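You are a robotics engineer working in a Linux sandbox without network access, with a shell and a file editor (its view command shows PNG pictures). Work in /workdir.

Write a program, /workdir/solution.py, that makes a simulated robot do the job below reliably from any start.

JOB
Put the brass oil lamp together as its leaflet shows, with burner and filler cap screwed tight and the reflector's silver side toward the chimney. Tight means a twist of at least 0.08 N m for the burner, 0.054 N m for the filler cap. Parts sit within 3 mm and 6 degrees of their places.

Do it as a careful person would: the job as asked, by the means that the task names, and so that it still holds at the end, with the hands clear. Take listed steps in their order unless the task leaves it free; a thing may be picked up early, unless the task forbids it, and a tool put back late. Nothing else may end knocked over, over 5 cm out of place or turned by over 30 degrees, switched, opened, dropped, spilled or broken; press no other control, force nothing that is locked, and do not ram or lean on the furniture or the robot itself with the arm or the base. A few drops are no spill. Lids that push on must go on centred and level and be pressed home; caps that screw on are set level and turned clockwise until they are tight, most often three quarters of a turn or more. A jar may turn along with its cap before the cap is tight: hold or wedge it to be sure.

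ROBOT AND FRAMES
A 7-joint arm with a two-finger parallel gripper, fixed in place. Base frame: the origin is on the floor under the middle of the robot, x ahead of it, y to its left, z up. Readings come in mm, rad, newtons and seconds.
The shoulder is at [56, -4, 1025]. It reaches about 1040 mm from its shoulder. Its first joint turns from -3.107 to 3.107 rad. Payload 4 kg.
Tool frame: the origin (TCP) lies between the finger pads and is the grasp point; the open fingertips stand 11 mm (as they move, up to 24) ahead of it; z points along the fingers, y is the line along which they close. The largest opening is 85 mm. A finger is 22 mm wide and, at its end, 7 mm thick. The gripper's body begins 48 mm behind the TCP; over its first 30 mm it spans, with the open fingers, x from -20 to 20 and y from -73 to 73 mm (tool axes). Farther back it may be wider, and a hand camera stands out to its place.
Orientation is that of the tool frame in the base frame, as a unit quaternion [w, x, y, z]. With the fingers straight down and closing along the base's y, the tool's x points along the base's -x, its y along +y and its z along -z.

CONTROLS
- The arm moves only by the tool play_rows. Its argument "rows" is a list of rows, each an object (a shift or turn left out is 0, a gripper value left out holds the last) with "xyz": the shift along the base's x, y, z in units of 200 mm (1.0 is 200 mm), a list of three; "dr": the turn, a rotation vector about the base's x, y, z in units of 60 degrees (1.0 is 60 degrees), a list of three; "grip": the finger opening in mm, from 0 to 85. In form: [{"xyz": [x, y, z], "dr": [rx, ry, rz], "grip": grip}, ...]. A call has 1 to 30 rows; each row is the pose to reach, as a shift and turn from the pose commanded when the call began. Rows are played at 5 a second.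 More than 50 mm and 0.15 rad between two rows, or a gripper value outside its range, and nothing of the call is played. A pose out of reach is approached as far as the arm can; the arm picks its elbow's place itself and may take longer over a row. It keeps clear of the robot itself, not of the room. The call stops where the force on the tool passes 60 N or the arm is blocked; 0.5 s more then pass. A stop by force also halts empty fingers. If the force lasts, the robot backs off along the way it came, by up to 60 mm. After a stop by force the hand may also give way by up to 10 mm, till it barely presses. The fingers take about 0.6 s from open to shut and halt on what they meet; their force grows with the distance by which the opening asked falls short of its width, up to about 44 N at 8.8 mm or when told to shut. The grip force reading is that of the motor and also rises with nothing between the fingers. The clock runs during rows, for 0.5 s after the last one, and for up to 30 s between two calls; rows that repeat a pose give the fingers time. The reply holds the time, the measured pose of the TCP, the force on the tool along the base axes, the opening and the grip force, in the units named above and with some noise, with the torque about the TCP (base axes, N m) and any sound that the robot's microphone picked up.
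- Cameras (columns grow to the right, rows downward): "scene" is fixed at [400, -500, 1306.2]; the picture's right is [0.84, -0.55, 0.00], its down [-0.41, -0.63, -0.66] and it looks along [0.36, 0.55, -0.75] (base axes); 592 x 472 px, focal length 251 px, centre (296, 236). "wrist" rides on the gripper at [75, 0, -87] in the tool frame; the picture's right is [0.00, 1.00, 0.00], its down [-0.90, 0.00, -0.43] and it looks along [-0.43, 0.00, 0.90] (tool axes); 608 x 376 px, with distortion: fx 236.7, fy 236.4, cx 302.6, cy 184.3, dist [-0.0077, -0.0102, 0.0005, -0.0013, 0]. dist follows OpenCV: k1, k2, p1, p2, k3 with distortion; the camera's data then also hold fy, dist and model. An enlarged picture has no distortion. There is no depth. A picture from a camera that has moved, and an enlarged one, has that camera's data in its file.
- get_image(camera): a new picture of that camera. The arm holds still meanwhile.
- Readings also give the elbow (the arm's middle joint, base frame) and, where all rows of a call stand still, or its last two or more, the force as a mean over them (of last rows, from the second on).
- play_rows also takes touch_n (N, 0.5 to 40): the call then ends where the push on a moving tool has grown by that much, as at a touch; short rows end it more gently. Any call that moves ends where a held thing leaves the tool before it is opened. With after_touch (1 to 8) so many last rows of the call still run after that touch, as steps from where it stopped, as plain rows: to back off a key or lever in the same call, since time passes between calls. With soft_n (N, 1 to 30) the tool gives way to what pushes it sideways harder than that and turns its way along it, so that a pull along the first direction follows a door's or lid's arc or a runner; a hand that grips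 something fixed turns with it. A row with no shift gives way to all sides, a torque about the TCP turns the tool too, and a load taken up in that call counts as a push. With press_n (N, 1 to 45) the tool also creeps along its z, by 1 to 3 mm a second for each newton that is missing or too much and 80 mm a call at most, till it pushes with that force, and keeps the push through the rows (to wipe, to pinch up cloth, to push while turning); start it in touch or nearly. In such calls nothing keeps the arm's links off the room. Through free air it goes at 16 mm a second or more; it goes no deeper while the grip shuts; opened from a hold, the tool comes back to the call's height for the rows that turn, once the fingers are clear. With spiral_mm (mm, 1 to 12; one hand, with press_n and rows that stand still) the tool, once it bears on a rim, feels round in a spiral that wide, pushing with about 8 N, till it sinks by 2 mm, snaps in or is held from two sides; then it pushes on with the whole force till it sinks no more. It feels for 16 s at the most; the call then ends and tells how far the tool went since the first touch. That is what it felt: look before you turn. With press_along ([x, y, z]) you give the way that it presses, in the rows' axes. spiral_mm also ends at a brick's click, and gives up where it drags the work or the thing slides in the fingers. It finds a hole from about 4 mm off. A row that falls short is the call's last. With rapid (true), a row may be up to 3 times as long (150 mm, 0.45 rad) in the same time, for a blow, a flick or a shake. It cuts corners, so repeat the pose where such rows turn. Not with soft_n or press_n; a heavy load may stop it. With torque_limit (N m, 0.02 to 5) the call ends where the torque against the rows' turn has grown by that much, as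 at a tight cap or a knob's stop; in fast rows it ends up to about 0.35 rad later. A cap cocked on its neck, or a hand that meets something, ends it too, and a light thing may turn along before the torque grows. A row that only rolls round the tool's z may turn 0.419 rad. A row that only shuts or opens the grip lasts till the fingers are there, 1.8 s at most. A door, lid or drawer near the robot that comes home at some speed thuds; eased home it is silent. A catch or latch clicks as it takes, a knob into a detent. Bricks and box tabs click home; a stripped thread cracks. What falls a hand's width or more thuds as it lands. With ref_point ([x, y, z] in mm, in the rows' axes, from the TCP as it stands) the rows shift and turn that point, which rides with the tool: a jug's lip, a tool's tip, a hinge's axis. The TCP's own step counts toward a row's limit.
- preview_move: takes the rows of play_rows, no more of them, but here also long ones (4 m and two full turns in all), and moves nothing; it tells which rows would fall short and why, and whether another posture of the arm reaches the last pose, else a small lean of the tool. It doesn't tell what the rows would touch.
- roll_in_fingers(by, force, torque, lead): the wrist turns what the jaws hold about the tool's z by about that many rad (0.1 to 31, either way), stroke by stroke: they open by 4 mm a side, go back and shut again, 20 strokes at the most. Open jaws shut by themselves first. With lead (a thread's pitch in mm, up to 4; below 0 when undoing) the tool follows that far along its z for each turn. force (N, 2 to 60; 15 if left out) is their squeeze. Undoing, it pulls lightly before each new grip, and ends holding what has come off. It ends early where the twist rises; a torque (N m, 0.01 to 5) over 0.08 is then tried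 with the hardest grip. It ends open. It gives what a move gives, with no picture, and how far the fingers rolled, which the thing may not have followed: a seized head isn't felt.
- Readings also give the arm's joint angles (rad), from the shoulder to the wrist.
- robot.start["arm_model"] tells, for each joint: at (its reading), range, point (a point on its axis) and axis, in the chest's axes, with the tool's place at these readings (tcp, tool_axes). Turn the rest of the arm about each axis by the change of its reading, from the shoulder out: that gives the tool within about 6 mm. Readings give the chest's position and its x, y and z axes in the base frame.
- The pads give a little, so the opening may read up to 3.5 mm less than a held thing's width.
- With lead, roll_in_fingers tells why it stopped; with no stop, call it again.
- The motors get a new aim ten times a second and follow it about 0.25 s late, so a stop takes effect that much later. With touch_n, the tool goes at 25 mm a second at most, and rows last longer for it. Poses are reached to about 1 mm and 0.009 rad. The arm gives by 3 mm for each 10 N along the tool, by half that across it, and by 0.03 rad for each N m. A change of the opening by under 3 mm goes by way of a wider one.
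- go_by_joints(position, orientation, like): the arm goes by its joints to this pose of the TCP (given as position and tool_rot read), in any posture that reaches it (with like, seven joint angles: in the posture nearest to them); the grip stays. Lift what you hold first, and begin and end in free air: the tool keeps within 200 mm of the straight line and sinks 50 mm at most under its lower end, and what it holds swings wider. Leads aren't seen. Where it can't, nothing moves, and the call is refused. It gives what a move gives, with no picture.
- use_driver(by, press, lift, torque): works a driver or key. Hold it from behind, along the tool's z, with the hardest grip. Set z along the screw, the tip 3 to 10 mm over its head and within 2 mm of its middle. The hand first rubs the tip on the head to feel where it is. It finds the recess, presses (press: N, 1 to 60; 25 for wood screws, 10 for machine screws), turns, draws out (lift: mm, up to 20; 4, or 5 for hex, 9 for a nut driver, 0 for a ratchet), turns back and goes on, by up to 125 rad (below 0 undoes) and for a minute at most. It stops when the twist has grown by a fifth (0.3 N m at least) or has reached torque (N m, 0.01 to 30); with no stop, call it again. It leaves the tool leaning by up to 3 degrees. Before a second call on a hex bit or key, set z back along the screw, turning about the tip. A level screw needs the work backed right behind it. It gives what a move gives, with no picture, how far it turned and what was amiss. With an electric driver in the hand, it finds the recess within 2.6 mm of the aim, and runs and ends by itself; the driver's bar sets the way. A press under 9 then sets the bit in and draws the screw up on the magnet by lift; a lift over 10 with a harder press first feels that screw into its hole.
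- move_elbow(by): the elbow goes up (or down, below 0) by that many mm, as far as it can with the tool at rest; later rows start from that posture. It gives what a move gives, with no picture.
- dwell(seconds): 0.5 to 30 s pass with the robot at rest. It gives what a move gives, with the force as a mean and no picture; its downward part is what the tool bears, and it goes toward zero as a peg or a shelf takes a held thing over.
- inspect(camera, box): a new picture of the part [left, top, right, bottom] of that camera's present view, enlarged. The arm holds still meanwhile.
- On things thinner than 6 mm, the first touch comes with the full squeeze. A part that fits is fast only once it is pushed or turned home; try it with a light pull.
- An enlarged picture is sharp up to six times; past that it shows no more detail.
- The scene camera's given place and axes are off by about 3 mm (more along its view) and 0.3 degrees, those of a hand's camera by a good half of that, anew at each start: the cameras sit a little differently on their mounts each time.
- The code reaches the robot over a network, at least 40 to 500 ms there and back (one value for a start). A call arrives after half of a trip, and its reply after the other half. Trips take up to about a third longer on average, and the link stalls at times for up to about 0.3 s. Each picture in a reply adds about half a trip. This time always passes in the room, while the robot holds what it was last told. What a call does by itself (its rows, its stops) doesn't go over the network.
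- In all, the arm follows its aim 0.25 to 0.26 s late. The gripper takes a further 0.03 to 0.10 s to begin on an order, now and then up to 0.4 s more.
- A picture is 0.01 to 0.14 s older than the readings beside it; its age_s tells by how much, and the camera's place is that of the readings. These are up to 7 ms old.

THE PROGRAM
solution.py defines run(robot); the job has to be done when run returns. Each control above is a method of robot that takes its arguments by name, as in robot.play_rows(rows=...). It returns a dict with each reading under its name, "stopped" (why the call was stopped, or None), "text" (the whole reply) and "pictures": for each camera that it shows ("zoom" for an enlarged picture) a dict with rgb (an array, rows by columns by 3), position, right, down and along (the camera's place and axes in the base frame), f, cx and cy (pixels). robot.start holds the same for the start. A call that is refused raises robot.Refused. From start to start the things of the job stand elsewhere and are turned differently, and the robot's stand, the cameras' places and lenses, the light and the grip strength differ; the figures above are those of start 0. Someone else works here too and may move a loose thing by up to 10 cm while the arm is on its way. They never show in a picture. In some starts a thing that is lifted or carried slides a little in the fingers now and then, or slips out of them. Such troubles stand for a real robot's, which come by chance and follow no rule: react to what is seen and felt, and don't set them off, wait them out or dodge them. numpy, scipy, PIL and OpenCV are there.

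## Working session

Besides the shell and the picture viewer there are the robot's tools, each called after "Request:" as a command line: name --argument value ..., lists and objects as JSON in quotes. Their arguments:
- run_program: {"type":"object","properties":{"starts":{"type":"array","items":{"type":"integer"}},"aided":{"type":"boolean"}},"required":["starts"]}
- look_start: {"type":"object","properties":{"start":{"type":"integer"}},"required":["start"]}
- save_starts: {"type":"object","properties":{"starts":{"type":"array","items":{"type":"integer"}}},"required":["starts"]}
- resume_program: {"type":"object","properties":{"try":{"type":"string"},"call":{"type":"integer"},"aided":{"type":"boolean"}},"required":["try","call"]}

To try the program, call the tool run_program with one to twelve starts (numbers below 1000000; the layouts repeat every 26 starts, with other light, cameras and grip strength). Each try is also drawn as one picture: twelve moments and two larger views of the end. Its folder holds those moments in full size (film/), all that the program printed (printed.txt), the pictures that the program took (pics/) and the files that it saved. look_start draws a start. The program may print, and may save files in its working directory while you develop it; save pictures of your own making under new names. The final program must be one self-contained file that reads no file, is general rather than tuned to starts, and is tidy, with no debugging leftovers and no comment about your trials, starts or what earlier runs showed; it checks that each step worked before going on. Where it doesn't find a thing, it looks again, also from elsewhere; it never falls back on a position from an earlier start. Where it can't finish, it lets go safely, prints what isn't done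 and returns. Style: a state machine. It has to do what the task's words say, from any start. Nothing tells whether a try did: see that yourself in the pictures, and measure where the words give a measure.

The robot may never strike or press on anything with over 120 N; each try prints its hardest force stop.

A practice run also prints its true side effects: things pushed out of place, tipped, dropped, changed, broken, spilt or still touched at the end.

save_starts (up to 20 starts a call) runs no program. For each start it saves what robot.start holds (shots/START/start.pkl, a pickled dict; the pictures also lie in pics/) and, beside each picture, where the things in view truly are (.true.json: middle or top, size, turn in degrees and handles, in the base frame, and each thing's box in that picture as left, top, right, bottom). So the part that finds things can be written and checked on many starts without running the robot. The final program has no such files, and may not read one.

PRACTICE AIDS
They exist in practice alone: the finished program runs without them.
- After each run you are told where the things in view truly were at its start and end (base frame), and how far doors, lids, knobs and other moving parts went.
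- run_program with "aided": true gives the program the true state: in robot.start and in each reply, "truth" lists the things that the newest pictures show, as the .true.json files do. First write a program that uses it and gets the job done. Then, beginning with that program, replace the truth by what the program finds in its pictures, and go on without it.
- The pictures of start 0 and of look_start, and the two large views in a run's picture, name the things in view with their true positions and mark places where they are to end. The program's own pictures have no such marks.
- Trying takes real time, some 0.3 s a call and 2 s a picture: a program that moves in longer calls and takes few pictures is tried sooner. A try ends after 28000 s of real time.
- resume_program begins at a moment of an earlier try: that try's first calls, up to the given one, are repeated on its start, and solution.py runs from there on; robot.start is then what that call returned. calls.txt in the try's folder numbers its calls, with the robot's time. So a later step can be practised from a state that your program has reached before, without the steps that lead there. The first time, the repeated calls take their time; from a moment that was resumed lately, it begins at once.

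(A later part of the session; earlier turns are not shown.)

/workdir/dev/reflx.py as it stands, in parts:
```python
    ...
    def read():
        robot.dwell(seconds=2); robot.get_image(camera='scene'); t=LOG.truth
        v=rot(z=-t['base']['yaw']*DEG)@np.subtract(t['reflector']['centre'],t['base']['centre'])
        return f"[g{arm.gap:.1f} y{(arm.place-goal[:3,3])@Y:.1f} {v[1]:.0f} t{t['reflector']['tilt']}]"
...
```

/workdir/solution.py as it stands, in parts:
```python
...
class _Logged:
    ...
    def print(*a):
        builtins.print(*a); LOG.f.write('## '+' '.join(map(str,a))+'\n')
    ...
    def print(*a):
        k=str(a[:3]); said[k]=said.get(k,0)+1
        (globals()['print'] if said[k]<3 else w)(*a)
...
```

```bash
cd /workdir && cat src/p5_find.py src/p6_eyes.py
```

```text
# ----------------------------------------------------------------------------- finding things

SPACING = {"base": 4.0, "block": 6.0, "cap": 1.5, "burner": 2.5, "wick": 1.2, "dome": 1.8, "reflector": 3.0, "chimney": 4.0}

# The likeness at which a thing is taken as found, and that at which no other way of resting is tried.
LIKELY = {"base": 0.5, "block": 0.5, "cap": 0.52, "burner": 0.46, "wick": 0.45, "dome": 0.3, "reflector": 0.45, "chimney": 0.4}
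SURE = {"base": 0.5, "block": 0.5, "cap": 0.66, "burner": 0.74, "wick": 0.55, "dome": 0.38, "reflector": 0.5, "chimney": 0.47}

# The tilts at which a thing can rest on the table: standing, and on its side.
STANDING = ("base", "block", "cap", "burner", "dome", "chimney")
LYING = {"cap": 90 * DEG, "burner": 60.7 * DEG, "wick": 90 * DEG, "dome": 90 * DEG, "chimney": 95.2 * DEG}

# The less usual a way of resting, the more is taken off its likeness.
UPRIGHT, ON_ITS_SIDE, UPSIDE_DOWN, PROPPED = 0.0, 0.03, 0.04, 0.07


def grid(reach, step, axes=((1, 0, 0), (0, 1, 0))):
    line = np.arange(-round(reach / step), round(reach / step) + 1) * step
    return np.array(list(itertools.product(line, repeat=len(axes)))) @ np.array(axes, float)


def middle_of(name):
    return (PART_POINTS[name].min(0) + PART_POINTS[name].max(0)) / 2


def best_match(shapes, frames, shifts, pictures, tolerance, spacing, doubts=0.0):
    scores = np.array([agreement(shapes, frame, shifts, pictures, tolerance, spacing) for frame in frames])
    scores -= np.reshape(doubts, (-1, 1))
    which, shift = np.unravel_index(scores.argmax(), scores.shape)
    return shifted(frames[which], shifts[shift])


def is_brass(tint):
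    return tint[..., 1] - tint[..., 2] > 0.55


def is_dark_wood(tint):
    return (tint[..., 0] - tint[..., 1] > 0.12) & (tint[..., 1] < -0.25) & ~is_brass(tint)


def is_grey(tint):
    return np.ptp(tint, axis=-1) < 0.3


def is_green(tint):
    return (tint[..., 1] - tint[..., 0] > 0.04) & (tint[..., 1] < -0.3)


def is_marked(tint):
    return np.abs(tint[..., 1]) > 0.3


def is_table(tint):
    return (np.abs(np.diff(tint)) < [0.07, 0.14]).all(-1) & (np.abs(tint[..., 1] + 0.15) < 0.45)


# The colours of each thing, each with the share of it that they take up at least.
COLOURS = {"base": {is_brass: 0.6}, "cap": {is_brass: 0.6}, "burner": {is_brass: 0.6}, "block": {is_dark_wood: 0.6},
           "wick": {is_marked: 0.2}, "dome": {is_grey: 0.6, is_marked: 0.2}, "chimney": {is_grey: 0.6}, "reflector": {}}


def tint_of(rgb, ground):
    """Colours as logarithms, relative to the table's."""
    return np.log((rgb + 4) / (ground + 4))


def share(test, points, pictures, ground):
    """The share of the points in view whose colour passes a test."""
    passed = np.concatenate([test(tint_of(picture.colours(points[~screened(points, picture.eye, picture.screens)])[0], ground))
                             for picture in pictures])
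    return passed.mean() if len(passed) else 0.0


def sides_agree(frame, pictures, ground):
    """The share of the reflector's disc that looks green from behind and not green from the front."""
    disc, shares = apply(frame, DISC_MIDDLE + grid(21, 7, [(1, 0, 0), (0, 0, 1)])), []
    for picture in pictures:
        behind = unit(picture.eye - disc.mean(0)) @ frame[:3, 1]
        if abs(behind) > 0.12 and picture.shows(picture.project(disc)[0]).all():
            green = share(is_green, disc, [picture], ground)
            shares.append(green if behind > 0 else 1 - green)
    return np.mean(shares) if shares else 1.0


def edge_likeness(name, shapes, frame, pictures):
    return agreement(shapes, frame, np.zeros((1, 3)), pictures, 0.6, SPACING[name] / 2)[0]


def likeness(name, shapes, frame, pictures, ground):
    """How well edges and colour bear out a pose, from 0 to 1."""
    score = edge_likeness(name, shapes, frame, pictures)
    inner = apply(frame, middle_of(name) + 0.7 * (PART_POINTS[name] - middle_of(name)))
    for test, least in COLOURS[name].items():
        score *= min(1.0, share(test, inner, pictures, ground) / least)
    if name == "reflector":
        score *= min(1.0, sides_agree(frame, pictures, ground) / 0.6)
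    return score


def refine(name, shapes, frame, pictures, reach, swing=8 * DEG):
    """The pose of a resting thing, from a guess that is up to `reach` and `swing` off."""
    symmetric = name in ROUND and abs(frame[2, 2]) > 0.98
    yaws = [0] if symmetric else np.linspace(-swing, swing, 2 * int(np.ceil(swing / (3 * DEG))) + 1)
    step = max(1.0, reach / 12)
    frames = [turned(frame, yaw * UP, middle_of(name)) for yaw in yaws]
    frame = best_match(shapes, frames, grid(reach, step), pictures, step, SPACING[name], 0.2 * np.abs(yaws))
    lying = abs(frame[2, 2]) < 0.98
    slack = [2, 2, 0.2 * lying, 0.02 * (name == "reflector"), 0.02 * lying, 0 if symmetric else 0.05]
    return fit(shapes, frame, pictures, slack, rot(z=yaw_of(frame)), SPACING[name] / 2, 1.5 * step)


def refine_propped(name, frame, pictures):
    """The pose of a round part that leans on something, from a rough guess."""
    shapes, middle = SHAPES[name], middle_of(name)
    frames = [turned(frame, frame[:3, :3] @ turn, middle) for turn in grid(8 * DEG, 4 * DEG)]
    frame = best_match(shapes, frames, grid(4, 1.4, np.eye(3)), pictures, 1.0, SPACING[name])
    frame = fit(shapes, frame, pictures, [2, 2, 2, 0.05, 0.05, 0], frame[:3, :3], SPACING[name] / 2, 2.0, middle)
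    return pose(frame[:3, 3], rot(z=np.arctan2(frame[1, 2], frame[0, 2])) @ rot(y=tilt_of(frame)))


def resting(name, tilt, yaw, table):
    """The pose of a thing that rests on the table at some tilt."""
    lowest = min(z * np.cos(tilt) - radius * np.sin(tilt) for radius, z in SHAPES[name][0].profile) if tilt else 0
    return pose([0, 0, table - lowest], rot(z=yaw) @ rot(y=tilt))


def of_its_colour(name, points, pictures, ground):
    """Which points have the thing's colours in a fair part of the pictures that show them."""
    passed, shown = np.zeros((len(COLOURS[name]), len(points))), np.zeros(len(points))
    spread = {"base": 32, "dome": 9}.get(name, 5)
    for picture, aside in itertools.product(pictures, grid(spread, spread)):
        colours, seen = picture.colours(points + aside)
        for votes, test in zip(passed, COLOURS[name]):
            votes[seen] += test(tint_of(colours, ground))
        shown += seen
    return (passed >= 0.58 * np.outer(list(COLOURS[name].values()), shown)).all(0)


def hunt(name, rests, places, pictures, ground):
    """Yields likely poses of a thing, the best first: one of `rests`, moved to one of the places."""
    middles = np.c_[places, np.full(len(places), np.mean([apply(rest, middle_of(name))[2] for rest in rests]))]
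    places = places[of_its_colour(name, middles, pictures, ground)]
    patches, patch_of = np.unique(np.round(places / 100) * 100, axis=0, return_inverse=True)
    scores = np.zeros((len(rests), len(places)))
    rests = [shifted(rest, apply(rest, middle_of(name)) * [-1, -1, 0]) for rest in rests]
    for (k, patch), (j, rest) in itertools.product(enumerate(patches), enumerate(rests)):
        chosen = patch_of.ravel() == k
        shifts = np.pad(places[chosen] - patch, ((0, 0), (0, 1)))
        scores[j, chosen] = agreement(SHAPES[name][:1], shifted(rest, [*patch, 0]), shifts, pictures, 2.0, 1.5 * SPACING[name])
    best = scores.max(0)
    while len(best) and best.max() > 0.15:
        k = best.argmax()
        yield shifted(rests[scores[:, k].argmax()], [*places[k], 0])
        best[np.linalg.norm(places - places[k], axis=1) < 10] = 0


class TableMap:
    """The table from above: its colour, its outline, what covers it besides the lamp's parts, and what borders it."""

    LOW, HIGH, CELL = np.array([300.0, -640.0]), np.array([920.0, 380.0]), 3.0
    CLUTTER_HEIGHT = 26.0
    LEAFLET_HEIGHT, LEAFLET_LEAN = 270.0, 27 * DEG
    COUNTER = span_box(245, 1200, 33, 1000, 0, 295)  # from the table's near left corner
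    COVERS = {"base": 30, "block": 15, "burner": 5, "cap": 3}

    def __init__(self, pictures, height):
        lines = [np.arange(low, high, self.CELL) for low, high in zip(self.LOW, self.HIGH)]
        self.points = np.stack(np.meshgrid(*lines, [height], indexing="ij"), -1)[:, :, 0]
        layers = [picture.colours(self.points) for picture in pictures]
        samples = np.vstack([colours for colours, _ in layers])[::17]
        trials = samples[::len(samples) // 60]
        like = max((np.abs(tint_of(samples, trial)).max(1) < 0.1 for trial in trials), key=np.sum)
        self.colour = np.median(samples[like], 0)
        votes = np.zeros(self.points.shape[:2])
        for colours, seen in layers:
            votes[seen] += is_table(tint_of(colours, self.colour))
        self.bare = votes > 0.25 * sum(seen for _, seen in layers)
        patches, _ = ndimage.label(ndimage.binary_opening(self.bare, iterations=6))
        self.open = patches == np.bincount(patches[patches > 0], minlength=2).argmax()
        self.top = np.zeros(self.bare.shape, np.uint8)
        corners = cv2.boxPoints(cv2.minAreaRect(np.argwhere(self.open)[:, ::-1].astype(np.int32)))
        cv2.fillConvexPoly(self.top, corners.astype(np.int32), 1)
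        before_leaflet = np.maximum.accumulate(self.open[::-1], axis=0)[::-1]
        self.top &= ndimage.grey_closing(before_leaflet, size=(1, 45))
        self.room = np.full(self.bare.shape, 100.0)
        self.mark_borders()

    def mark_borders(self):
        """The leaflet rises from where the open table ends, and a counter stands off its left side."""
        x, y = (np.ma.array(self.points[..., axis], mask=self.top == 0) for axis in (0, 1))
        self.far_edge = ndimage.minimum_filter1d(x.max(0).filled(np.inf), 15) - 15
        self.counter = shifted(self.COUNTER[0], [x.min(), np.percentile(y.max(1).compressed(), 25), 0]), self.COUNTER[1]

    def cells(self, points):
        cells = np.round((points[..., :2] - self.LOW) / self.CELL).astype(int)
        return tuple(np.clip(cells, 0, np.array(self.bare.shape) - 1).T)

    def holds(self, points):
        return self.top[self.cells(points)].mean() > 0.7

    def places(self, name, around=None, within=135):
        """Where a thing's middle may be: near a given place, or wherever enough of the table is covered."""
        if around is not None:
            return self.points[(self.top > 0) & (np.linalg.norm((self.points - around)[..., :2], axis=-1) < within), :2]
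        covered = ndimage.distance_transform_edt(~self.open) * self.CELL
        return self.points[(self.top > 0) & (covered >= self.COVERS.get(name, 0)), :2]

    def free_spots(self, solids, near):
        """A few roomy places on the table, well inside its edge and not far from a given place."""
        spots, inside = self.points[::10, ::10].reshape(-1, 3), ndimage.distance_transform_edt(np.pad(self.top, 1))[1:-1, 1:-1]
        room = np.min([distance_to(frame, half, spots + 20 * UP) for frame, half in solids]
                      + [self.room[self.cells(spots)], inside[self.cells(spots)] * self.CELL - 20], 0)
        merit = np.minimum(room, 90) - 0.1 * np.linalg.norm(spots - near, axis=1) - 0.2 * np.abs(np.hypot(*spots[:, :2].T) - 580)
        return spots[np.argsort(-merit)[:12]]

    def mark_clutter(self, solids):
        covered = (self.top > 0) & ~self.bare
        for height, (frame, half) in itertools.product((5, 25), solids):
            covered[covered] = distance_to(frame, half, self.points[covered] + height * UP) > 9
        covered = ndimage.binary_opening(covered, iterations=4)
        if covered.any():
            self.room = ndimage.distance_transform_edt(~ndimage.binary_dilation(covered)) * self.CELL

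    def distance(self, cloud):
        """Least distance to the clutter and the borders from points whose heights count from the table."""
        cells, height = self.cells(cloud), cloud[:, 2]
        clutter = np.hypot(self.room[cells], np.maximum(height - self.CLUTTER_HEIGHT, 0))
        leaflet = (self.far_edge[cells[1]] - cloud[:, 0]) * np.cos(self.LEAFLET_LEAN) + height * np.sin(self.LEAFLET_LEAN)
        return min(clutter.min(), np.maximum(leaflet, height - self.LEAFLET_HEIGHT).min(), distance_to(*self.counter, cloud).min())


def camera_pose(data):
    return pose(data["position"], Rotation.from_matrix(np.c_[data["right"], data["down"], data["along"]]).as_matrix())


class Eyes:
    """Takes pictures and keeps the world up to date from them."""

    def __init__(self, robot, arm, world):
        self.robot, self.arm, self.world = robot, arm, world
        wrist, scene = (robot.start["pictures"][camera] for camera in ("wrist", "scene"))
        self.lenses = {"wrist": Picture(wrist, arm.tool, inv(arm.tool) @ camera_pose(wrist)),
                       "scene": Picture(scene, np.eye(4), camera_pose(scene))}

    def snap(self, points, pad=1.2, camera="wrist"):
        """An enlarged picture of the part of the view that holds these points."""
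        lens, hand = self.lenses[camera], finger_solids(self.arm.gap)
        if camera == "wrist":
            lens.tool = self.arm.tool
        else:
            hand += HAND_BODY
        whole = lens.size / 2
        pixels = np.clip(lens.project(points)[0], 0, 2 * whole)
        half = whole * np.clip((np.ptp(pixels, axis=0) / whole).max() * pad / 2, 1 / 6, 1)
        middle = np.clip((pixels.min(0) + pixels.max(0)) / 2, half, 2 * whole - half)
        reply = self.robot.inspect(camera=camera, box=np.r_[middle - half, middle + half].tolist())
        return Picture(reply["pictures"]["zoom"], lens.tool, lens.mount, [(self.arm.tool @ own, size) for own, size in hand])

    def snap_at(self, *names, pad=1.2):
        return self.snap(np.vstack([apply(self.world.poses[name], PART_POINTS[name]) for name in names]), pad)

    def snap_held(self):
        """The held part from both cameras, with room for it to have slid; the base in view places the fixed one."""
        base, shapes = self.world.poses["base"], self.shapes("base")
        points = apply(self.world.poses[self.arm.held], PART_POINTS[self.arm.held])
        near = self.snap(np.vstack([points, points - 25 * UP]), 1.25)
        far = self.snap(np.vstack([points, apply(base, PART_POINTS["base"])]), 1.25, "scene")
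        views = self.views("base", [far])
        seen = best_match(shapes, [base], grid(12, 1, far.mount[:3, :2].T), views, 1.0, 3.0)
        far.mount[:3, 3] -= (seen - base)[:3, 3]
        fit(shapes, base, views, [0] * 6, spacing=2.0, mount_slack=[1, 1, 2, 0, 0, 0])
        return [near, far] if edge_likeness("base", shapes, base, views) > 0.3 else [near]

    def snap_around(self, place, depth, width):
        return self.snap(np.array([[place[0] + x, place[1] + y, self.world.table]
                                   for x in (-depth, depth) for y in (-width, width)]), 1.0)

    def shapes(self, name):
        """A thing's shapes; the base comes with what is screwed tight on it."""
        riders = [part for part in THREADED if name == "base" and part in self.world.on_lamp]
        return SHAPES[name] + [shape for part in riders for shape in shapes_at(part, self.world.on_lamp[part])]

    def views(self, name, pictures):
        """The pictures with every opaque thing but this one marked as being in the way."""
        own = [part for part in THREADED if name == "base" and part in self.world.on_lamp]
        solids = self.world.solids(without=(name, "chimney", *own))
        return [picture.past(solids, FAINT_ON_DOME if name == "dome" else FAINT_EDGE) for picture in pictures]

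    def rate(self, name, frame, pictures):
        return likeness(name, self.shapes(name), frame, self.views(name, pictures), self.world.map.colour)

    def check(self, name, pictures, reach=8.0):
        """Refines a thing's pose if the pictures show it about where it was; tells whether they do."""
        frame = refine(name, self.shapes(name), self.world.poses[name], self.views(name, pictures), reach)
        found = self.rate(name, frame, pictures) > LIKELY[name]
        if found:
            self.world.put(name, frame)
        return found

    def calibrate(self, pictures):
        """Corrects the camera's place on its mount from views of the base, and the table's height if it is far off."""
        frame, views = self.world.poses["base"], self.views("base", pictures)
        for reach, heave in ((8.0, 9), (4.0, 9), (4.0, 0), (1.5, 0)):
            if not heave and abs(frame[2, 3] - self.world.table) < 6:
                frame = shifted(frame, (self.world.table - frame[2, 3]) * UP)
            frame = fit(SHAPES["base"], frame, views, [3, 3, heave, 0, 0, 0.05], spacing=2.0, reach=reach,
                        mount_slack=[2, 2, 3, 0.004, 0.004, 0.004])
        self.world.table = frame[2, 3]
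        return frame

    def sight_held(self, pictures, taken):
        """Measures where the held part is in the fingers, given where it was when taken; returns its likeness.

        A slide or a swing must show clearly to be believed.
        """
        name, tool = self.arm.held, self.arm.tool
        shapes, views, spacing = SHAPES[name], self.views(name, pictures), SPACING[name] / 2
        axes, pads = rot(z=heading_of(tool)), apply(tool, [0, 0, tips_ahead(self.arm.gap) - 8])
        still, drops = tool @ taken, np.outer(np.arange(0, 36), -UP)
        swings, rock = name not in ("cap", "dome"), 0.03 * (name in ("wick", "reflector", "chimney"))

        def swung(*degrees):
            return [turned(still, angle * swings * DEG * axes[:, 1], apply(inv(still), pads)) for angle in degrees]

        trials = [(0, [still], drops[:1]), (0.02, [still], drops[3:]),
                  (0.1, swung(*range(-12, 13, 3)), grid(22, 1, axes.T[::2]) - 12 * UP)]
        trials += [(0.03 + 0.004 * abs(angle), swung(angle - 1, angle, angle + 1), drops) for angle in range(-12, 13, 3) if swings]
        best = -np.inf
        for doubt, frames, shifts in trials:
            frame = best_match(shapes, frames, shifts, views, 0.8, spacing)
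            slack = [1, 1, 2 * bool(doubt), rock, 0.02 * swings, 0.03 * (name not in ROUND)]
            for reach in (3.0, 2.0):
                frame = fit(shapes, frame, views, slack, axes, spacing, reach, apply(inv(frame), pads))
            rating = edge_likeness(name, shapes, frame, views) - doubt
            if rating > best:
                best, self.arm.in_hand = rating, inv(tool) @ frame
        self.world.put(name, tool @ self.arm.in_hand)
        return best

    def off_seat(self, name, pictures):
        """The pose, relative to its seat, of a part that the pictures show on or just above it; or None."""
        if not self.check("base", pictures, reach=12.0):
            return None
        base = fit(self.shapes("base"), self.world.poses["base"], self.views("base", pictures), [1, 1, 2, 0, 0, 0.02], spacing=2.0)
        shapes, views, spacing = SHAPES[name], self.views(name, pictures), SPACING[name] / 2
        seat = base @ pose(SEAT[name])
        leans = np.arange(-4, 5, 2) * DEG if name == "reflector" else [0]
        shifts = np.vstack([grid(3, 1) + height * UP for height in np.arange(-1, RIM[name] + 4)])
        frame = best_match(shapes, [seat @ pose(turn=rot(x=lean)) for lean in leans], shifts, views, 0.8, 2 * spacing)
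        rock = 0.03 * (name in ("reflector", "chimney"))
        frame = fit(shapes, frame, views, [1, 1, 2, rock, rock, 0.03 * (name not in ROUND)], spacing=spacing, reach=1.5)
        return inv(seat) @ frame if self.rate(name, frame, pictures) > LIKELY[name] else None

    # Searching

    def free_guesses(self, name, rests, places, pictures, sunk=False):
        """The few best poses on the table top that no other thing takes up."""
        free = (frame for frame in hunt(name, rests, places, pictures, self.world.map.colour)
                if self.world.map.holds(apply(frame, PART_POINTS[name]))
                and self.world.clearance([frame], PART_POINTS[name], (name, "block") if sunk else (name,)) > -4)
        guesses = list(itertools.islice(free, 3 if name in ("base", "block") else 6))
        if name != "base":
            return guesses
        spins = [pose(turn=rot(z=yaw)) for yaw in np.arange(0, 360, 4) * DEG]
        return [best_match(self.shapes(name), [frame @ spin for spin in spins], grid(2, 1), pictures, 1.5, 3.0) for frame in guesses]

    def guesses(self, name, places, pictures, oddest):
        """Batches of poses that a thing may have, from the usual way of resting up to the oddest, each with its doubt."""
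        def refined(frames):
            return [refine(name, self.shapes(name), frame, pictures, 4) for frame in frames]

        def on_table(tilt, yaws):
            rests = [resting(name, tilt, yaw, self.world.table) for yaw in yaws]
            return refined(self.free_guesses(name, rests, places, pictures))

        ways = [np.eye(4), pose(turn=rot(z=np.pi))]
        if name in IN_BLOCK and "block" in self.world.poses:
            yield UPRIGHT, refined(self.world.poses["block"] @ way @ pose(IN_BLOCK[name]) @ facing
                                   for way in ways for facing in ways[:1 if name in ROUND else 2])
        if name in STANDING:
            yield UPRIGHT, on_table(0, np.arange(0, 180, 6) * DEG if name == "block" else [0])
        if name in LYING:
            yield ON_ITS_SIDE, on_table(LYING[name], np.arange(0, 360, 12) * DEG)
        if name in LYING and name in STANDING and oddest >= UPSIDE_DOWN:
            yield UPSIDE_DOWN, on_table(np.pi, [0])
        if name in LYING and oddest >= PROPPED:
            rests = [shifted(resting(name, tilt, yaw, self.world.table), lift * UP)
                     for tilt in np.arange(0, 181, 15) * DEG for yaw in 2 * np.pi * marks(np.sin(tilt), 1 / 24)
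                     for lift in (2, 9, 16, 23)]
            yield PROPPED, [refine_propped(name, frame, pictures) for frame in self.free_guesses(name, rests, places, pictures, True)]

    def choose(self, name, batches, pictures, least, enough=np.inf):
        """Takes the best of the guesses as a thing's pose if it rates over `least`; tells whether one does."""
        best, rating = None, least
        for doubt, batch in batches:
            for frame in batch:
                score = self.rate(name, frame, pictures) - doubt
                if score > rating:
                    best, rating = frame, score
            if rating > enough:
                break
        if best is not None:
            self.world.put(name, best)
        return best is not None

    def find(self, name, pictures, around=None, fallen=False):
        """Looks for a thing anywhere on the table, or around a place; tells whether it was found."""
        if name == "base":
            for part in self.world.on_lamp:
                self.world.poses.pop(part, None)
        places, oddest = self.world.map.places(name, around), PROPPED if fallen else ON_ITS_SIDE
        batches = self.guesses(name, places, self.views(name, pictures), oddest)
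        return self.choose(name, batches, pictures, LIKELY[name], SURE[name] + 0.1 * fallen)

    def study(self, name, pictures):
        """Checks a part from close by, where it may turn out to rest in another way than it seemed to from afar."""
        found, frame = self.check(name, pictures), self.world.poses[name]
        places = self.world.map.places(name, apply(frame, middle_of(name)), 14)
        batches = self.guesses(name, places, self.views(name, pictures), UPSIDE_DOWN)
        return self.choose(name, batches, pictures, self.rate(name, frame, pictures) + 0.02 if found else LIKELY[name]) or found

    def take_stock(self, pictures, fallen=None):
        """Maps the table and finds every thing that isn't on the lamp yet; one of them may lie in any way."""
        self.world.map = TableMap(pictures, self.world.table)
        self.world.poses = {}
        for name in ("base", "block", "reflector", "burner", "cap", "wick", "chimney", "dome"):
            if name not in self.world.on_lamp:
                self.find(name, pictures, fallen=name == fallen)
        self.world.map.mark_clutter(self.world.solids())
```

```bash
cd /workdir && cat src/p7_grasp.py; cat build.sh; diff -r src keep/src_042 && echo same
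```

```text
# ----------------------------------------------------------------------------- choosing grasps

Grasp = namedtuple("Grasp", "heading lean")
ALL_ROUND = np.arange(0, 360, 15) * DEG
LEANS = np.array([0, 8, -8, 16, -16, 24, -24, 32, -32, 45, -45]) * DEG
STROKE_END = 2.4


def stands_round(name, frame):
    return name != "reflector" and abs(frame[2, 2]) > np.cos(12 * DEG)


def headings_for(name, frame):
    return ALL_ROUND if stands_round(name, frame) else (0.0, np.pi)


def pitch_in(tool, frame):
    """The angle from a part's axis to the fingers, about the line along which they close."""
    axis = frame[:3, 2] @ tool[:3, :3]
    return np.arctan2(axis[0], -axis[2])


def grasp_pose(name, frame, grasp, table):
    """The tool's pose for a grasp; unless the part stands and is round, the heading counts from its own."""
    heading = grasp.heading
    if name == "reflector":
        frame = pose(frame[:3, 3], rot(z=yaw_of(frame)))
    if not stands_round(name, frame):
        heading += yaw_of(frame) if name == "reflector" else np.arctan2(frame[1, 2], frame[0, 2])
    pitch = pitch_in(hand_pose((0, 0, 0), heading, grasp.lean), frame)
    point = grip_point(name, 5 * abs(np.sin(pitch)))
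    if frame[2, 2] < -0.5:
        point, pitch = 2 * middle_of(name) - (16 if name == "dome" else 5) * UP, grasp.lean
    tips = hand_pose(apply(frame, point), heading, grasp.lean)
    tool = tips @ pose([np.clip(pitch / (2.5 * DEG), -6, 6), 0, -tips_ahead(GRIP[name].width)])
    return shifted(tool, max(0.0, table + 2 - lowest_tip(tool, GRIP[name].width)) * UP)


def lowest_tip(tool, opening):
    return apply(tool, [(x, 0, tips_ahead(opening)) for x in (-11, 11)])[:, 2].min()


def backed_off(tool, name, frame):
    """The tool drawn back along its fingers until they are above a part."""
    top = apply(frame, PART_POINTS[name])[:, 2].max()
    return tool @ pose([0, 0, max(0.0, top + 6 - lowest_tip(tool, GRIP[name].loose)) / tool[2, 2]])


def above_rim(tool, name, more=0.0):
    return shifted(tool, (RIM[name] + (18 if name == "reflector" else 6) + more) * UP)


def clamped(name, in_hand):
    """A part's pose in the tool frame once the flat pads have centred and straightened it."""
    axis, side = unit(in_hand[:3, 2] * [1, 0, 1]), np.array([0.0, np.copysign(1, in_hand[1, 1]), 0.0])
    turn = np.c_[np.cross(side, axis), side, axis]
    return pose(apply(in_hand, grip_point(name)) * [1, 0, 1] - turn @ grip_point(name), turn)


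class Planner:
    """Chooses among grasps and hand poses by reach, clearance and the camera's view."""

    def __init__(self, arm, world):
        self.arm, self.world, self.reach = arm, world, arm.reach

    def reaches(self, *tools):
        return all(self.reach.allows(tool) for tool in tools)

    def in_view(self, tool, name, without=()):
        points = apply(self.world.poses[name], PART_POINTS[name][::3])
        screens = self.world.solids((name, "chimney", *without))
        return 1 - screened(points, apply(tool, CAMERA_IN_TOOL), screens).mean()

    def roominess(self, tools, cloud, without):
        """The clearance as a merit of up to 14, or None if it is too small."""
        if self.world.clearance(tools, cloud, without) < 1.5:
            return None
        return min(14.0, self.world.clearance(tools, cloud, without, clutter=True))

    def grasp(self, name, for_good=True):
        """The best way to take a part from where it rests, to fit it or else only to turn it; or None."""
        frame, grip, options = self.world.poses[name], GRIP[name], []
        for grasp in itertools.starmap(Grasp, itertools.product(headings_for(name, frame), LEANS)):
            tool = grasp_pose(name, frame, grasp, self.world.table)
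            above, pitch = backed_off(tool, name, frame), abs(pitch_in(tool, frame))
            if (pitch < 52 * DEG or not for_good) and self.reaches(tool, above, shifted(tool, 28 * UP)):
                slant = (max(pitch, abs(grasp.lean)) if for_good else 4 * pitch) / DEG
                cost = 0.3 * slant + 4 * (slant > 5) + 0.7 * abs(self.arm.coordinates(tool)[3])
                options.append((cost, grasp, tool, above))
        cloud, best, merit = hand_points(grip.wide, grip.width + 3), None, -np.inf
        for cost, grasp, tool, above in sorted(options, key=lambda option: option[:2]):
            if 24 - cost < merit:
                break
            room = self.roominess([tool, pose((tool + above)[:3, 3] / 2, tool[:3, :3]), above], cloud, (name,) * (name != "base"))
            if room is None or apply(tool, BODY_POINTS)[:, 2].min() < self.world.table + 8:
                continue
            score = room + 10 * min(self.in_view(view, name) for view in (tool, shifted(above, 40 * UP))) - cost
            if score > merit and (name in self.world.lamp() or not for_good or self.spins(name, clamped(name, inv(tool) @ frame))):
                best, merit = grasp, score
        return best

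    def seated(self, name, in_hand, spin):
        return self.world.seat(name) @ pose(turn=rot(z=spin)) @ inv(in_hand)

    def spins(self, name, in_hand):
        """The turns about its axis with which the arm can bring a held part to its seat and leave it."""
        if abs(pitch_in(np.eye(4), in_hand)) > 55 * DEG:
            return []
        goals = {spin: self.seated(name, in_hand, spin) for spin in (ALL_ROUND if name in ROUND else [0.0])}
        return [spin for spin, goal in goals.items()
                if self.reaches(goal, above_rim(goal, name), backed_off(goal, name, self.world.seat(name)))]

    def best_spin(self, name, in_hand):
        cloud, best, merit = hand_points(GRIP[name].loose), None, -np.inf
        below = (name, "base", "burner", "wick", "dome")
        for spin in self.spins(name, in_hand):
            goal = self.seated(name, in_hand, spin)
            room = self.roominess([goal, above_rim(goal, name)], cloud, below)
            if room is None:
                continue
            if name == "cap":
                room += 3 * min(self.world.clearance([goal], cloud, (name,)), 2.0)
            roll = self.arm.coordinates(goal)[3] - STROKE_END * (name in THREADED and abs(lean_of(goal)) < 2 * DEG)
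            score = room + 10 * self.in_view(above_rim(goal, name, 30), "base", below + THREADED) - abs(roll)
            if score > merit:
                best, merit = spin, score
        return best

    def lookout(self, name, goal):
        """A pose above the seat from which the camera sees the held part beside the lamp."""
        back = shifted(above_rim(goal, name, 30), -(24 + 0.38 * GRIP[name].tips) * toward(heading_of(goal)))
        back = self.arm.within_reach(back)
        if self.world.clearance([back], self.arm.points(), (name,), clutter=True) > 12:
            return back
        for more in (30, 45, 60, 80):
            over = self.arm.within_reach(above_rim(goal, name, more))
            if self.world.clearance([over], self.arm.points(), (name,)) > 5:
                break
        return over

    def set_down_pose(self, name, in_hand, origin):
        """The tool's pose to set a held part down: where it stood, or as upright as can be on a free spot."""
        if tilt_of(origin) < 5 * DEG:
            return origin @ inv(in_hand)
        pitch, cloud = pitch_in(np.eye(4), in_hand), hand_points(GRIP[name].loose)
        leans = sorted(np.arange(-35, 56, 5) * DEG, key=lambda lean: abs(abs(pitch - lean) - (name not in STANDING) * np.pi / 2))
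        for lean, spot in itertools.product(leans, self.world.map.free_spots(self.world.solids((name,)), origin[:3, 3])):
            for roll in np.array([90, -90, 60, -60, 120, -120, 30, -30, 0]) * DEG:
                tool = hand_pose((0, 0, 0), self.reach.bearing(spot) + roll, lean)
                points = apply(tool @ in_hand, PART_POINTS[name])
                tool = shifted(tool, spot - [*points.mean(0)[:2], points[:, 2].min()])
                if apply(tool, BODY_POINTS)[:, 2].min() < self.world.table + 8:
                    break
                if (self.reaches(tool, shifted(tool, 60 * UP))
                        and self.world.clearance([tool], np.vstack([cloud, apply(in_hand, PART_POINTS[name])]), (name,), clutter=True) > 12):
                    return tool
        return origin @ inv(in_hand)

    def stroke_grasp(self, name):
        """An upright grasp of a threaded part on the lamp, with the wrist wound back."""
        frame, cloud = self.world.poses[name], hand_points(GRIP[name].loose)
        grasps = [Grasp(self.reach.bearing(frame[:3, 3]) + roll, 0.0) for roll in STROKE_END - np.arange(0, 1.5, 0.2)]
        rooms = [self.world.clearance([grasp_pose(name, frame, grasp, self.world.table)], cloud, (name,)) for grasp in grasps]
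        return grasps[int(np.argmax(np.minimum(rooms, 3.0)))]

    def vantage(self, name, roll, lean, height):
        """A free pose for looking down at a thing, the fingers pointing at its top from some height."""
        points = apply(self.world.poses[name], PART_POINTS[name])
        top = np.r_[points.mean(0)[:2], points[:, 2].max()]
        for more in range(0, 160, 20):
            tool = hand_pose(top, self.reach.bearing(top) + roll, lean)
            tool = self.arm.within_reach(tool @ pose([0, 0, (height + more) / tool[2, 2]]))
            if self.world.clearance([tool], self.arm.points(), clutter=True) > 20:
                break
        return tool

    def can_fit(self, name, base):
        """Whether the arm can put a part on the lamp with its base at this pose."""
        seat = base @ pose(SEAT[name])
        leans = LEANS[:6] if name in ROUND and name not in THREADED else [0.0]
        tools = (grasp_pose(name, seat, Grasp(heading, lean), self.world.table)
                 for lean in leans for heading in headings_for(name, seat))
        return any(self.reaches(above_rim(tool, name, 3), backed_off(tool, name, shifted(seat, 2 * UP))) for tool in tools)

    def pull(self, parts):
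        """A short free shift of the lamp that brings these parts' seats into reach, or None."""
        base = self.world.poses["base"]
        inward = self.reach.bearing(base[:3, 3]) + np.pi
        for length, aside in itertools.product(range(2, 160, 2), np.array([0, 20, -20, 40, -40, 60, -60]) * DEG):
            if all(self.can_fit(part, shifted(base, length * toward(inward + aside))) for part in parts):
                shift = (length + np.clip(42 - length, 4, 12)) * toward(inward + aside)
                way = [shifted(base, part * shift) for part in (0.5, 1.0)]
                if self.world.clearance(way, PART_POINTS["base"], self.world.lamp(), clutter=True) > 2:
                    return shift
        return None
#!/bin/bash
cd /workdir
if [ "$1" = final ]; then cat src/p[1-9]*.py > solution.py; else cat src/p[1-9]*.py dev/log.py dev/log2.py > solution.py; fi
python -m py_compile solution.py && wc -l solution.py
same
```

```bash
cd /workdir && for r in runs/042_*; do echo -n "$r: "; grep "## turned.*True" $r/log.txt | tr '\n' ' '; echo; done; ./build.sh final; awk 'length>125{print FILENAME": "FNR": "length}' src/*.py; python - <<'E'
import ast,re,collections
s=open('solution.py').read()
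t=ast.parse(s)
names=set()
for n in ast.walk(t):
    if isinstance(n,(ast.FunctionDef,ast.ClassDef)): names.add(n.name)
    if isinstance(n,ast.Name) and isinstance(n.ctx,ast.Store): names.add(n.id)
    if isinstance(n,ast.Attribute) and isinstance(n.ctx,ast.Store): names.add(n.attr)
    if isinstance(n,ast.arg): names.add(n.arg)
    if isinstance(n,(ast.Import,ast.ImportFrom)):
        for a in n.names: names.add(a.asname or a.name)
for n in sorted(names):
    if len(re.findall(r'\b'+n+r'\b',s))<2: print('once',n)
# unused locals/args per function
for f in ast.walk(t):
    if isinstance(f,ast.FunctionDef):
        st={n.id for n in ast.walk(f) if isinstance(n,ast.Name) and isinstance(n.ctx,ast.Store)}|{a.arg for a in f.args.args}
        ld={n.id for n in ast.walk(f) if isinstance(n,ast.Name) and isinstance(n.ctx,ast.Load)}
        u=st-ld-{'_','self'}
        if u: print(f.name,u)
E
```

```text
runs/042_start53: ## turned 12.7 True Tz 0.35 ## turned 15.8 True Tz 0.27 
runs/042_start54: ## turned 12.6 True Tz 0.24 ## turned 15.8 True Tz 0.45 
runs/042_start58: ## turned 12.3 True Tz 0.3 ## turned 15.7 True Tz 0.46 
runs/042_start59: ## turned 12.6 True Tz 0.28 ## turned 15.7 True Tz 0.29 
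runs/042_start64: ## turned 12.8 True Tz 0.27 ## turned 15.7 True Tz 0.24 
runs/042_start66: ## turned 13.0 True Tz 0.22 ## turned 16.1 True Tz 0.4 
runs/042_start71: ## turned 12.4 True Tz 0.22 ## turned 15.8 True Tz 0.3 
runs/042_start73: ## turned 12.8 True Tz 0.29 ## turned 15.7 True Tz 0.25 
runs/042_start76: ## turned 12.7 True Tz 0.31 ## turned 15.7 True Tz 0.3 
runs/042_start78: ## turned 12.6 True Tz 0.28 ## turned 15.7 True Tz 0.22 
runs/042_start81: ## turned 12.7 True Tz 0.29 
runs/042_start82: ## turned 12.6 True Tz 0.29 ## turned 15.8 True Tz 0.25 
1723 solution.py
src/p3_arm.py: 150: 134
src/p3_arm.py: 180: 139
src/p4_sight.py: 202: 130
src/p5_find.py: 8: 127
src/p5_find.py: 9: 126
src/p5_find.py: 71: 127
src/p5_find.py: 151: 127
src/p5_find.py: 212: 127
src/p5_find.py: 215: 129
src/p5_find.py: 231: 131
src/p6_eyes.py: 98: 131
src/p6_eyes.py: 115: 131
src/p6_eyes.py: 136: 133
src/p6_eyes.py: 161: 134
src/p6_eyes.py: 191: 128
src/p7_grasp.py: 96: 130
src/p7_grasp.py: 100: 131
src/p7_grasp.py: 148: 129
src/p7_grasp.py: 157: 141
src/p7_grasp.py: 165: 126
src/p8_job.py: 61: 130
src/p8_job.py: 328: 126
once carry
once draw_in
once finish
once gauge
once locate
once pick
once put_back
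once recover
once regrip
once release
once screw
once survey
once verify
```

```bash
cd /workdir && awk 'length>120{print FILENAME":"FNR": "$0}' src/*.py; cat dev/ed.py
```

```text
src/p2_plan.py:45:     knuckle = np.interp(opening, [0, 25, 55, 85], [57, 61, 64, 63]), -np.interp(opening, [0, 25, 55, 85], [63, 69, 78, 87])
src/p3_arm.py:150:         for leaning, (rise, aside) in itertools.product((1, 0), sorted(options, key=lambda option: option[0] + 0.4 * abs(option[1]))):
src/p3_arm.py:179:                 legs = [(a, b, need) for a, b, need in zip(route, route[1:], needs) if np.abs(b - a) @ [1, 1, 1, 99, 99] > 1]
src/p3_arm.py:180:                 if all(self.reach.allows(tool, -0.1) or abs(a[3]) > 2.6 for a, b, _ in legs for tool in self.leg(a, b, 40, False)) and all(
src/p4_sight.py:65:             for signs in {tuple(np.insert(pair, axis, 0) * (self.half > 0)) for pair in itertools.product((-1, 1), (-1, 1))}:
src/p4_sight.py:82:              ring(6.1, 64.4, FILLER), Slab(*brick(21.4, 11.8, 54, 74, SOCKET)), Slab(*brick(13.2, 3.8, 74, 74, SOCKET))],
src/p4_sight.py:86:     "wick": [Lathe([(4.6, 0), (5.55, 1), (5.55, 30.2), (5.3, 30.21), (5.3, 46), (4.5, 47.1)], [(5.4, 30.2), (4.5, 47.1)])],
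src/p4_sight.py:126:         near = np.flatnonzero(~hidden & (np.linalg.norm(points + nearest[:, None] * sight - frame[:3, 3], axis=1) < size))
src/p4_sight.py:129:             hidden[near] = (distance_to(frame, half, points[near, None] + lengths[..., None] * sight[near, None]) < 0).any(1)
src/p4_sight.py:202:             strip = strip + cv2.remap(self.tone, grid[..., 0], grid[..., 1], cv2.INTER_CUBIC, borderMode=cv2.BORDER_REPLICATE) / 3
src/p5_find.py:5: SPACING = {"base": 4.0, "block": 6.0, "cap": 1.5, "burner": 2.5, "wick": 1.2, "dome": 1.8, "reflector": 3.0, "chimney": 4.0}
src/p5_find.py:8: LIKELY = {"base": 0.5, "block": 0.5, "cap": 0.52, "burner": 0.46, "wick": 0.45, "dome": 0.3, "reflector": 0.45, "chimney": 0.4}
src/p5_find.py:9: SURE = {"base": 0.5, "block": 0.5, "cap": 0.66, "burner": 0.74, "wick": 0.55, "dome": 0.38, "reflector": 0.5, "chimney": 0.47}
src/p5_find.py:71:     passed = np.concatenate([test(tint_of(picture.colours(points[~screened(points, picture.eye, picture.screens)])[0], ground))
src/p5_find.py:151:         scores[j, chosen] = agreement(SHAPES[name][:1], shifted(rest, [*patch, 0]), shifts, pictures, 2.0, 1.5 * SPACING[name])
src/p5_find.py:212:         spots, inside = self.points[::10, ::10].reshape(-1, 3), ndimage.distance_transform_edt(np.pad(self.top, 1))[1:-1, 1:-1]
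src/p5_find.py:215:         merit = np.minimum(room, 90) - 0.1 * np.linalg.norm(spots - near, axis=1) - 0.2 * np.abs(np.hypot(*spots[:, :2].T) - 580)
src/p5_find.py:230:         leaflet = (self.far_edge[cells[1]] - cloud[:, 0]) * np.cos(self.LEAFLET_LEAN) + height * np.sin(self.LEAFLET_LEAN)
src/p5_find.py:231:         return min(clutter.min(), np.maximum(leaflet, height - self.LEAFLET_HEIGHT).min(), distance_to(*self.counter, cloud).min())
src/p6_eyes.py:28:         return Picture(reply["pictures"]["zoom"], lens.tool, lens.mount, [(self.arm.tool @ own, size) for own, size in hand])
src/p6_eyes.py:98:         trials += [(0.03 + 0.004 * abs(angle), swung(angle - 1, angle, angle + 1), drops) for angle in range(-12, 13, 3) if swings]
src/p6_eyes.py:115:         base = fit(self.shapes("base"), self.world.poses["base"], self.views("base", pictures), [1, 1, 2, 0, 0, 0.02], spacing=2.0)
src/p6_eyes.py:136:         return [best_match(self.shapes(name), [frame @ spin for spin in spins], grid(2, 1), pictures, 1.5, 3.0) for frame in guesses]
src/p6_eyes.py:139:         """Batches of poses that a thing may have, from the usual way of resting up to the oddest, each with its doubt."""
src/p6_eyes.py:161:             yield PROPPED, [refine_propped(name, frame, pictures) for frame in self.free_guesses(name, rests, places, pictures, True)]
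src/p6_eyes.py:191:         return self.choose(name, batches, pictures, self.rate(name, frame, pictures) + 0.02 if found else LIKELY[name]) or found
src/p7_grasp.py:96:             room = self.roominess([tool, pose((tool + above)[:3, 3] / 2, tool[:3, :3]), above], cloud, (name,) * (name != "base"))
src/p7_grasp.py:100:             if score > merit and (name in self.world.lamp() or not for_good or self.spins(name, clamped(name, inv(tool) @ frame))):
src/p7_grasp.py:148:         leans = sorted(np.arange(-35, 56, 5) * DEG, key=lambda lean: abs(abs(pitch - lean) - (name not in STANDING) * np.pi / 2))
src/p7_grasp.py:149:         for lean, spot in itertools.product(leans, self.world.map.free_spots(self.world.solids((name,)), origin[:3, 3])):
src/p7_grasp.py:157:                         and self.world.clearance([tool], np.vstack([cloud, apply(in_hand, PART_POINTS[name])]), (name,), clutter=True) > 12):
src/p7_grasp.py:165:         rooms = [self.world.clearance([grasp_pose(name, frame, grasp, self.world.table)], cloud, (name,)) for grasp in grasps]
src/p7_grasp.py:185:         return any(self.reaches(above_rim(tool, name, 3), backed_off(tool, name, shifted(seat, 2 * UP))) for tool in tools)
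src/p8_job.py:61:             views.append((self.arm.within_reach(shifted(tool, eye - apply(tool, CAMERA_IN_TOOL))), eye + [360 * lean - 70, 0, 0]))
src/p8_job.py:158:         return State.NEXT if self.eyes.find("base", [self.eyes.snap_at("base", pad=1.5)], self.arm.place) else State.SURVEY
src/p8_job.py:328:             self.arm.travel(self.arm.within_reach(pose([*self.arm.place[:2], self.world.table + 360], self.arm.tool[:3, :3])))
def sub(p,a,b,n=1):
    p='/workdir/src/'+[f for f in __import__('os').listdir('/workdir/src') if f.startswith(p)][0]
    s=open(p).read(); assert s.count(a)>=1,(p,a); open(p,'w').write(s.replace(a,b) if n==0 else s.replace(a,b,n))
def between(p,a,z,b):
    p='/workdir/src/'+[f for f in __import__('os').listdir('/workdir/src') if f.startswith(p)][0]
    s=open(p).read(); i=s.index(a); j=s.index(z,i); open(p,'w').write(s[:i]+b+s[j:])
```

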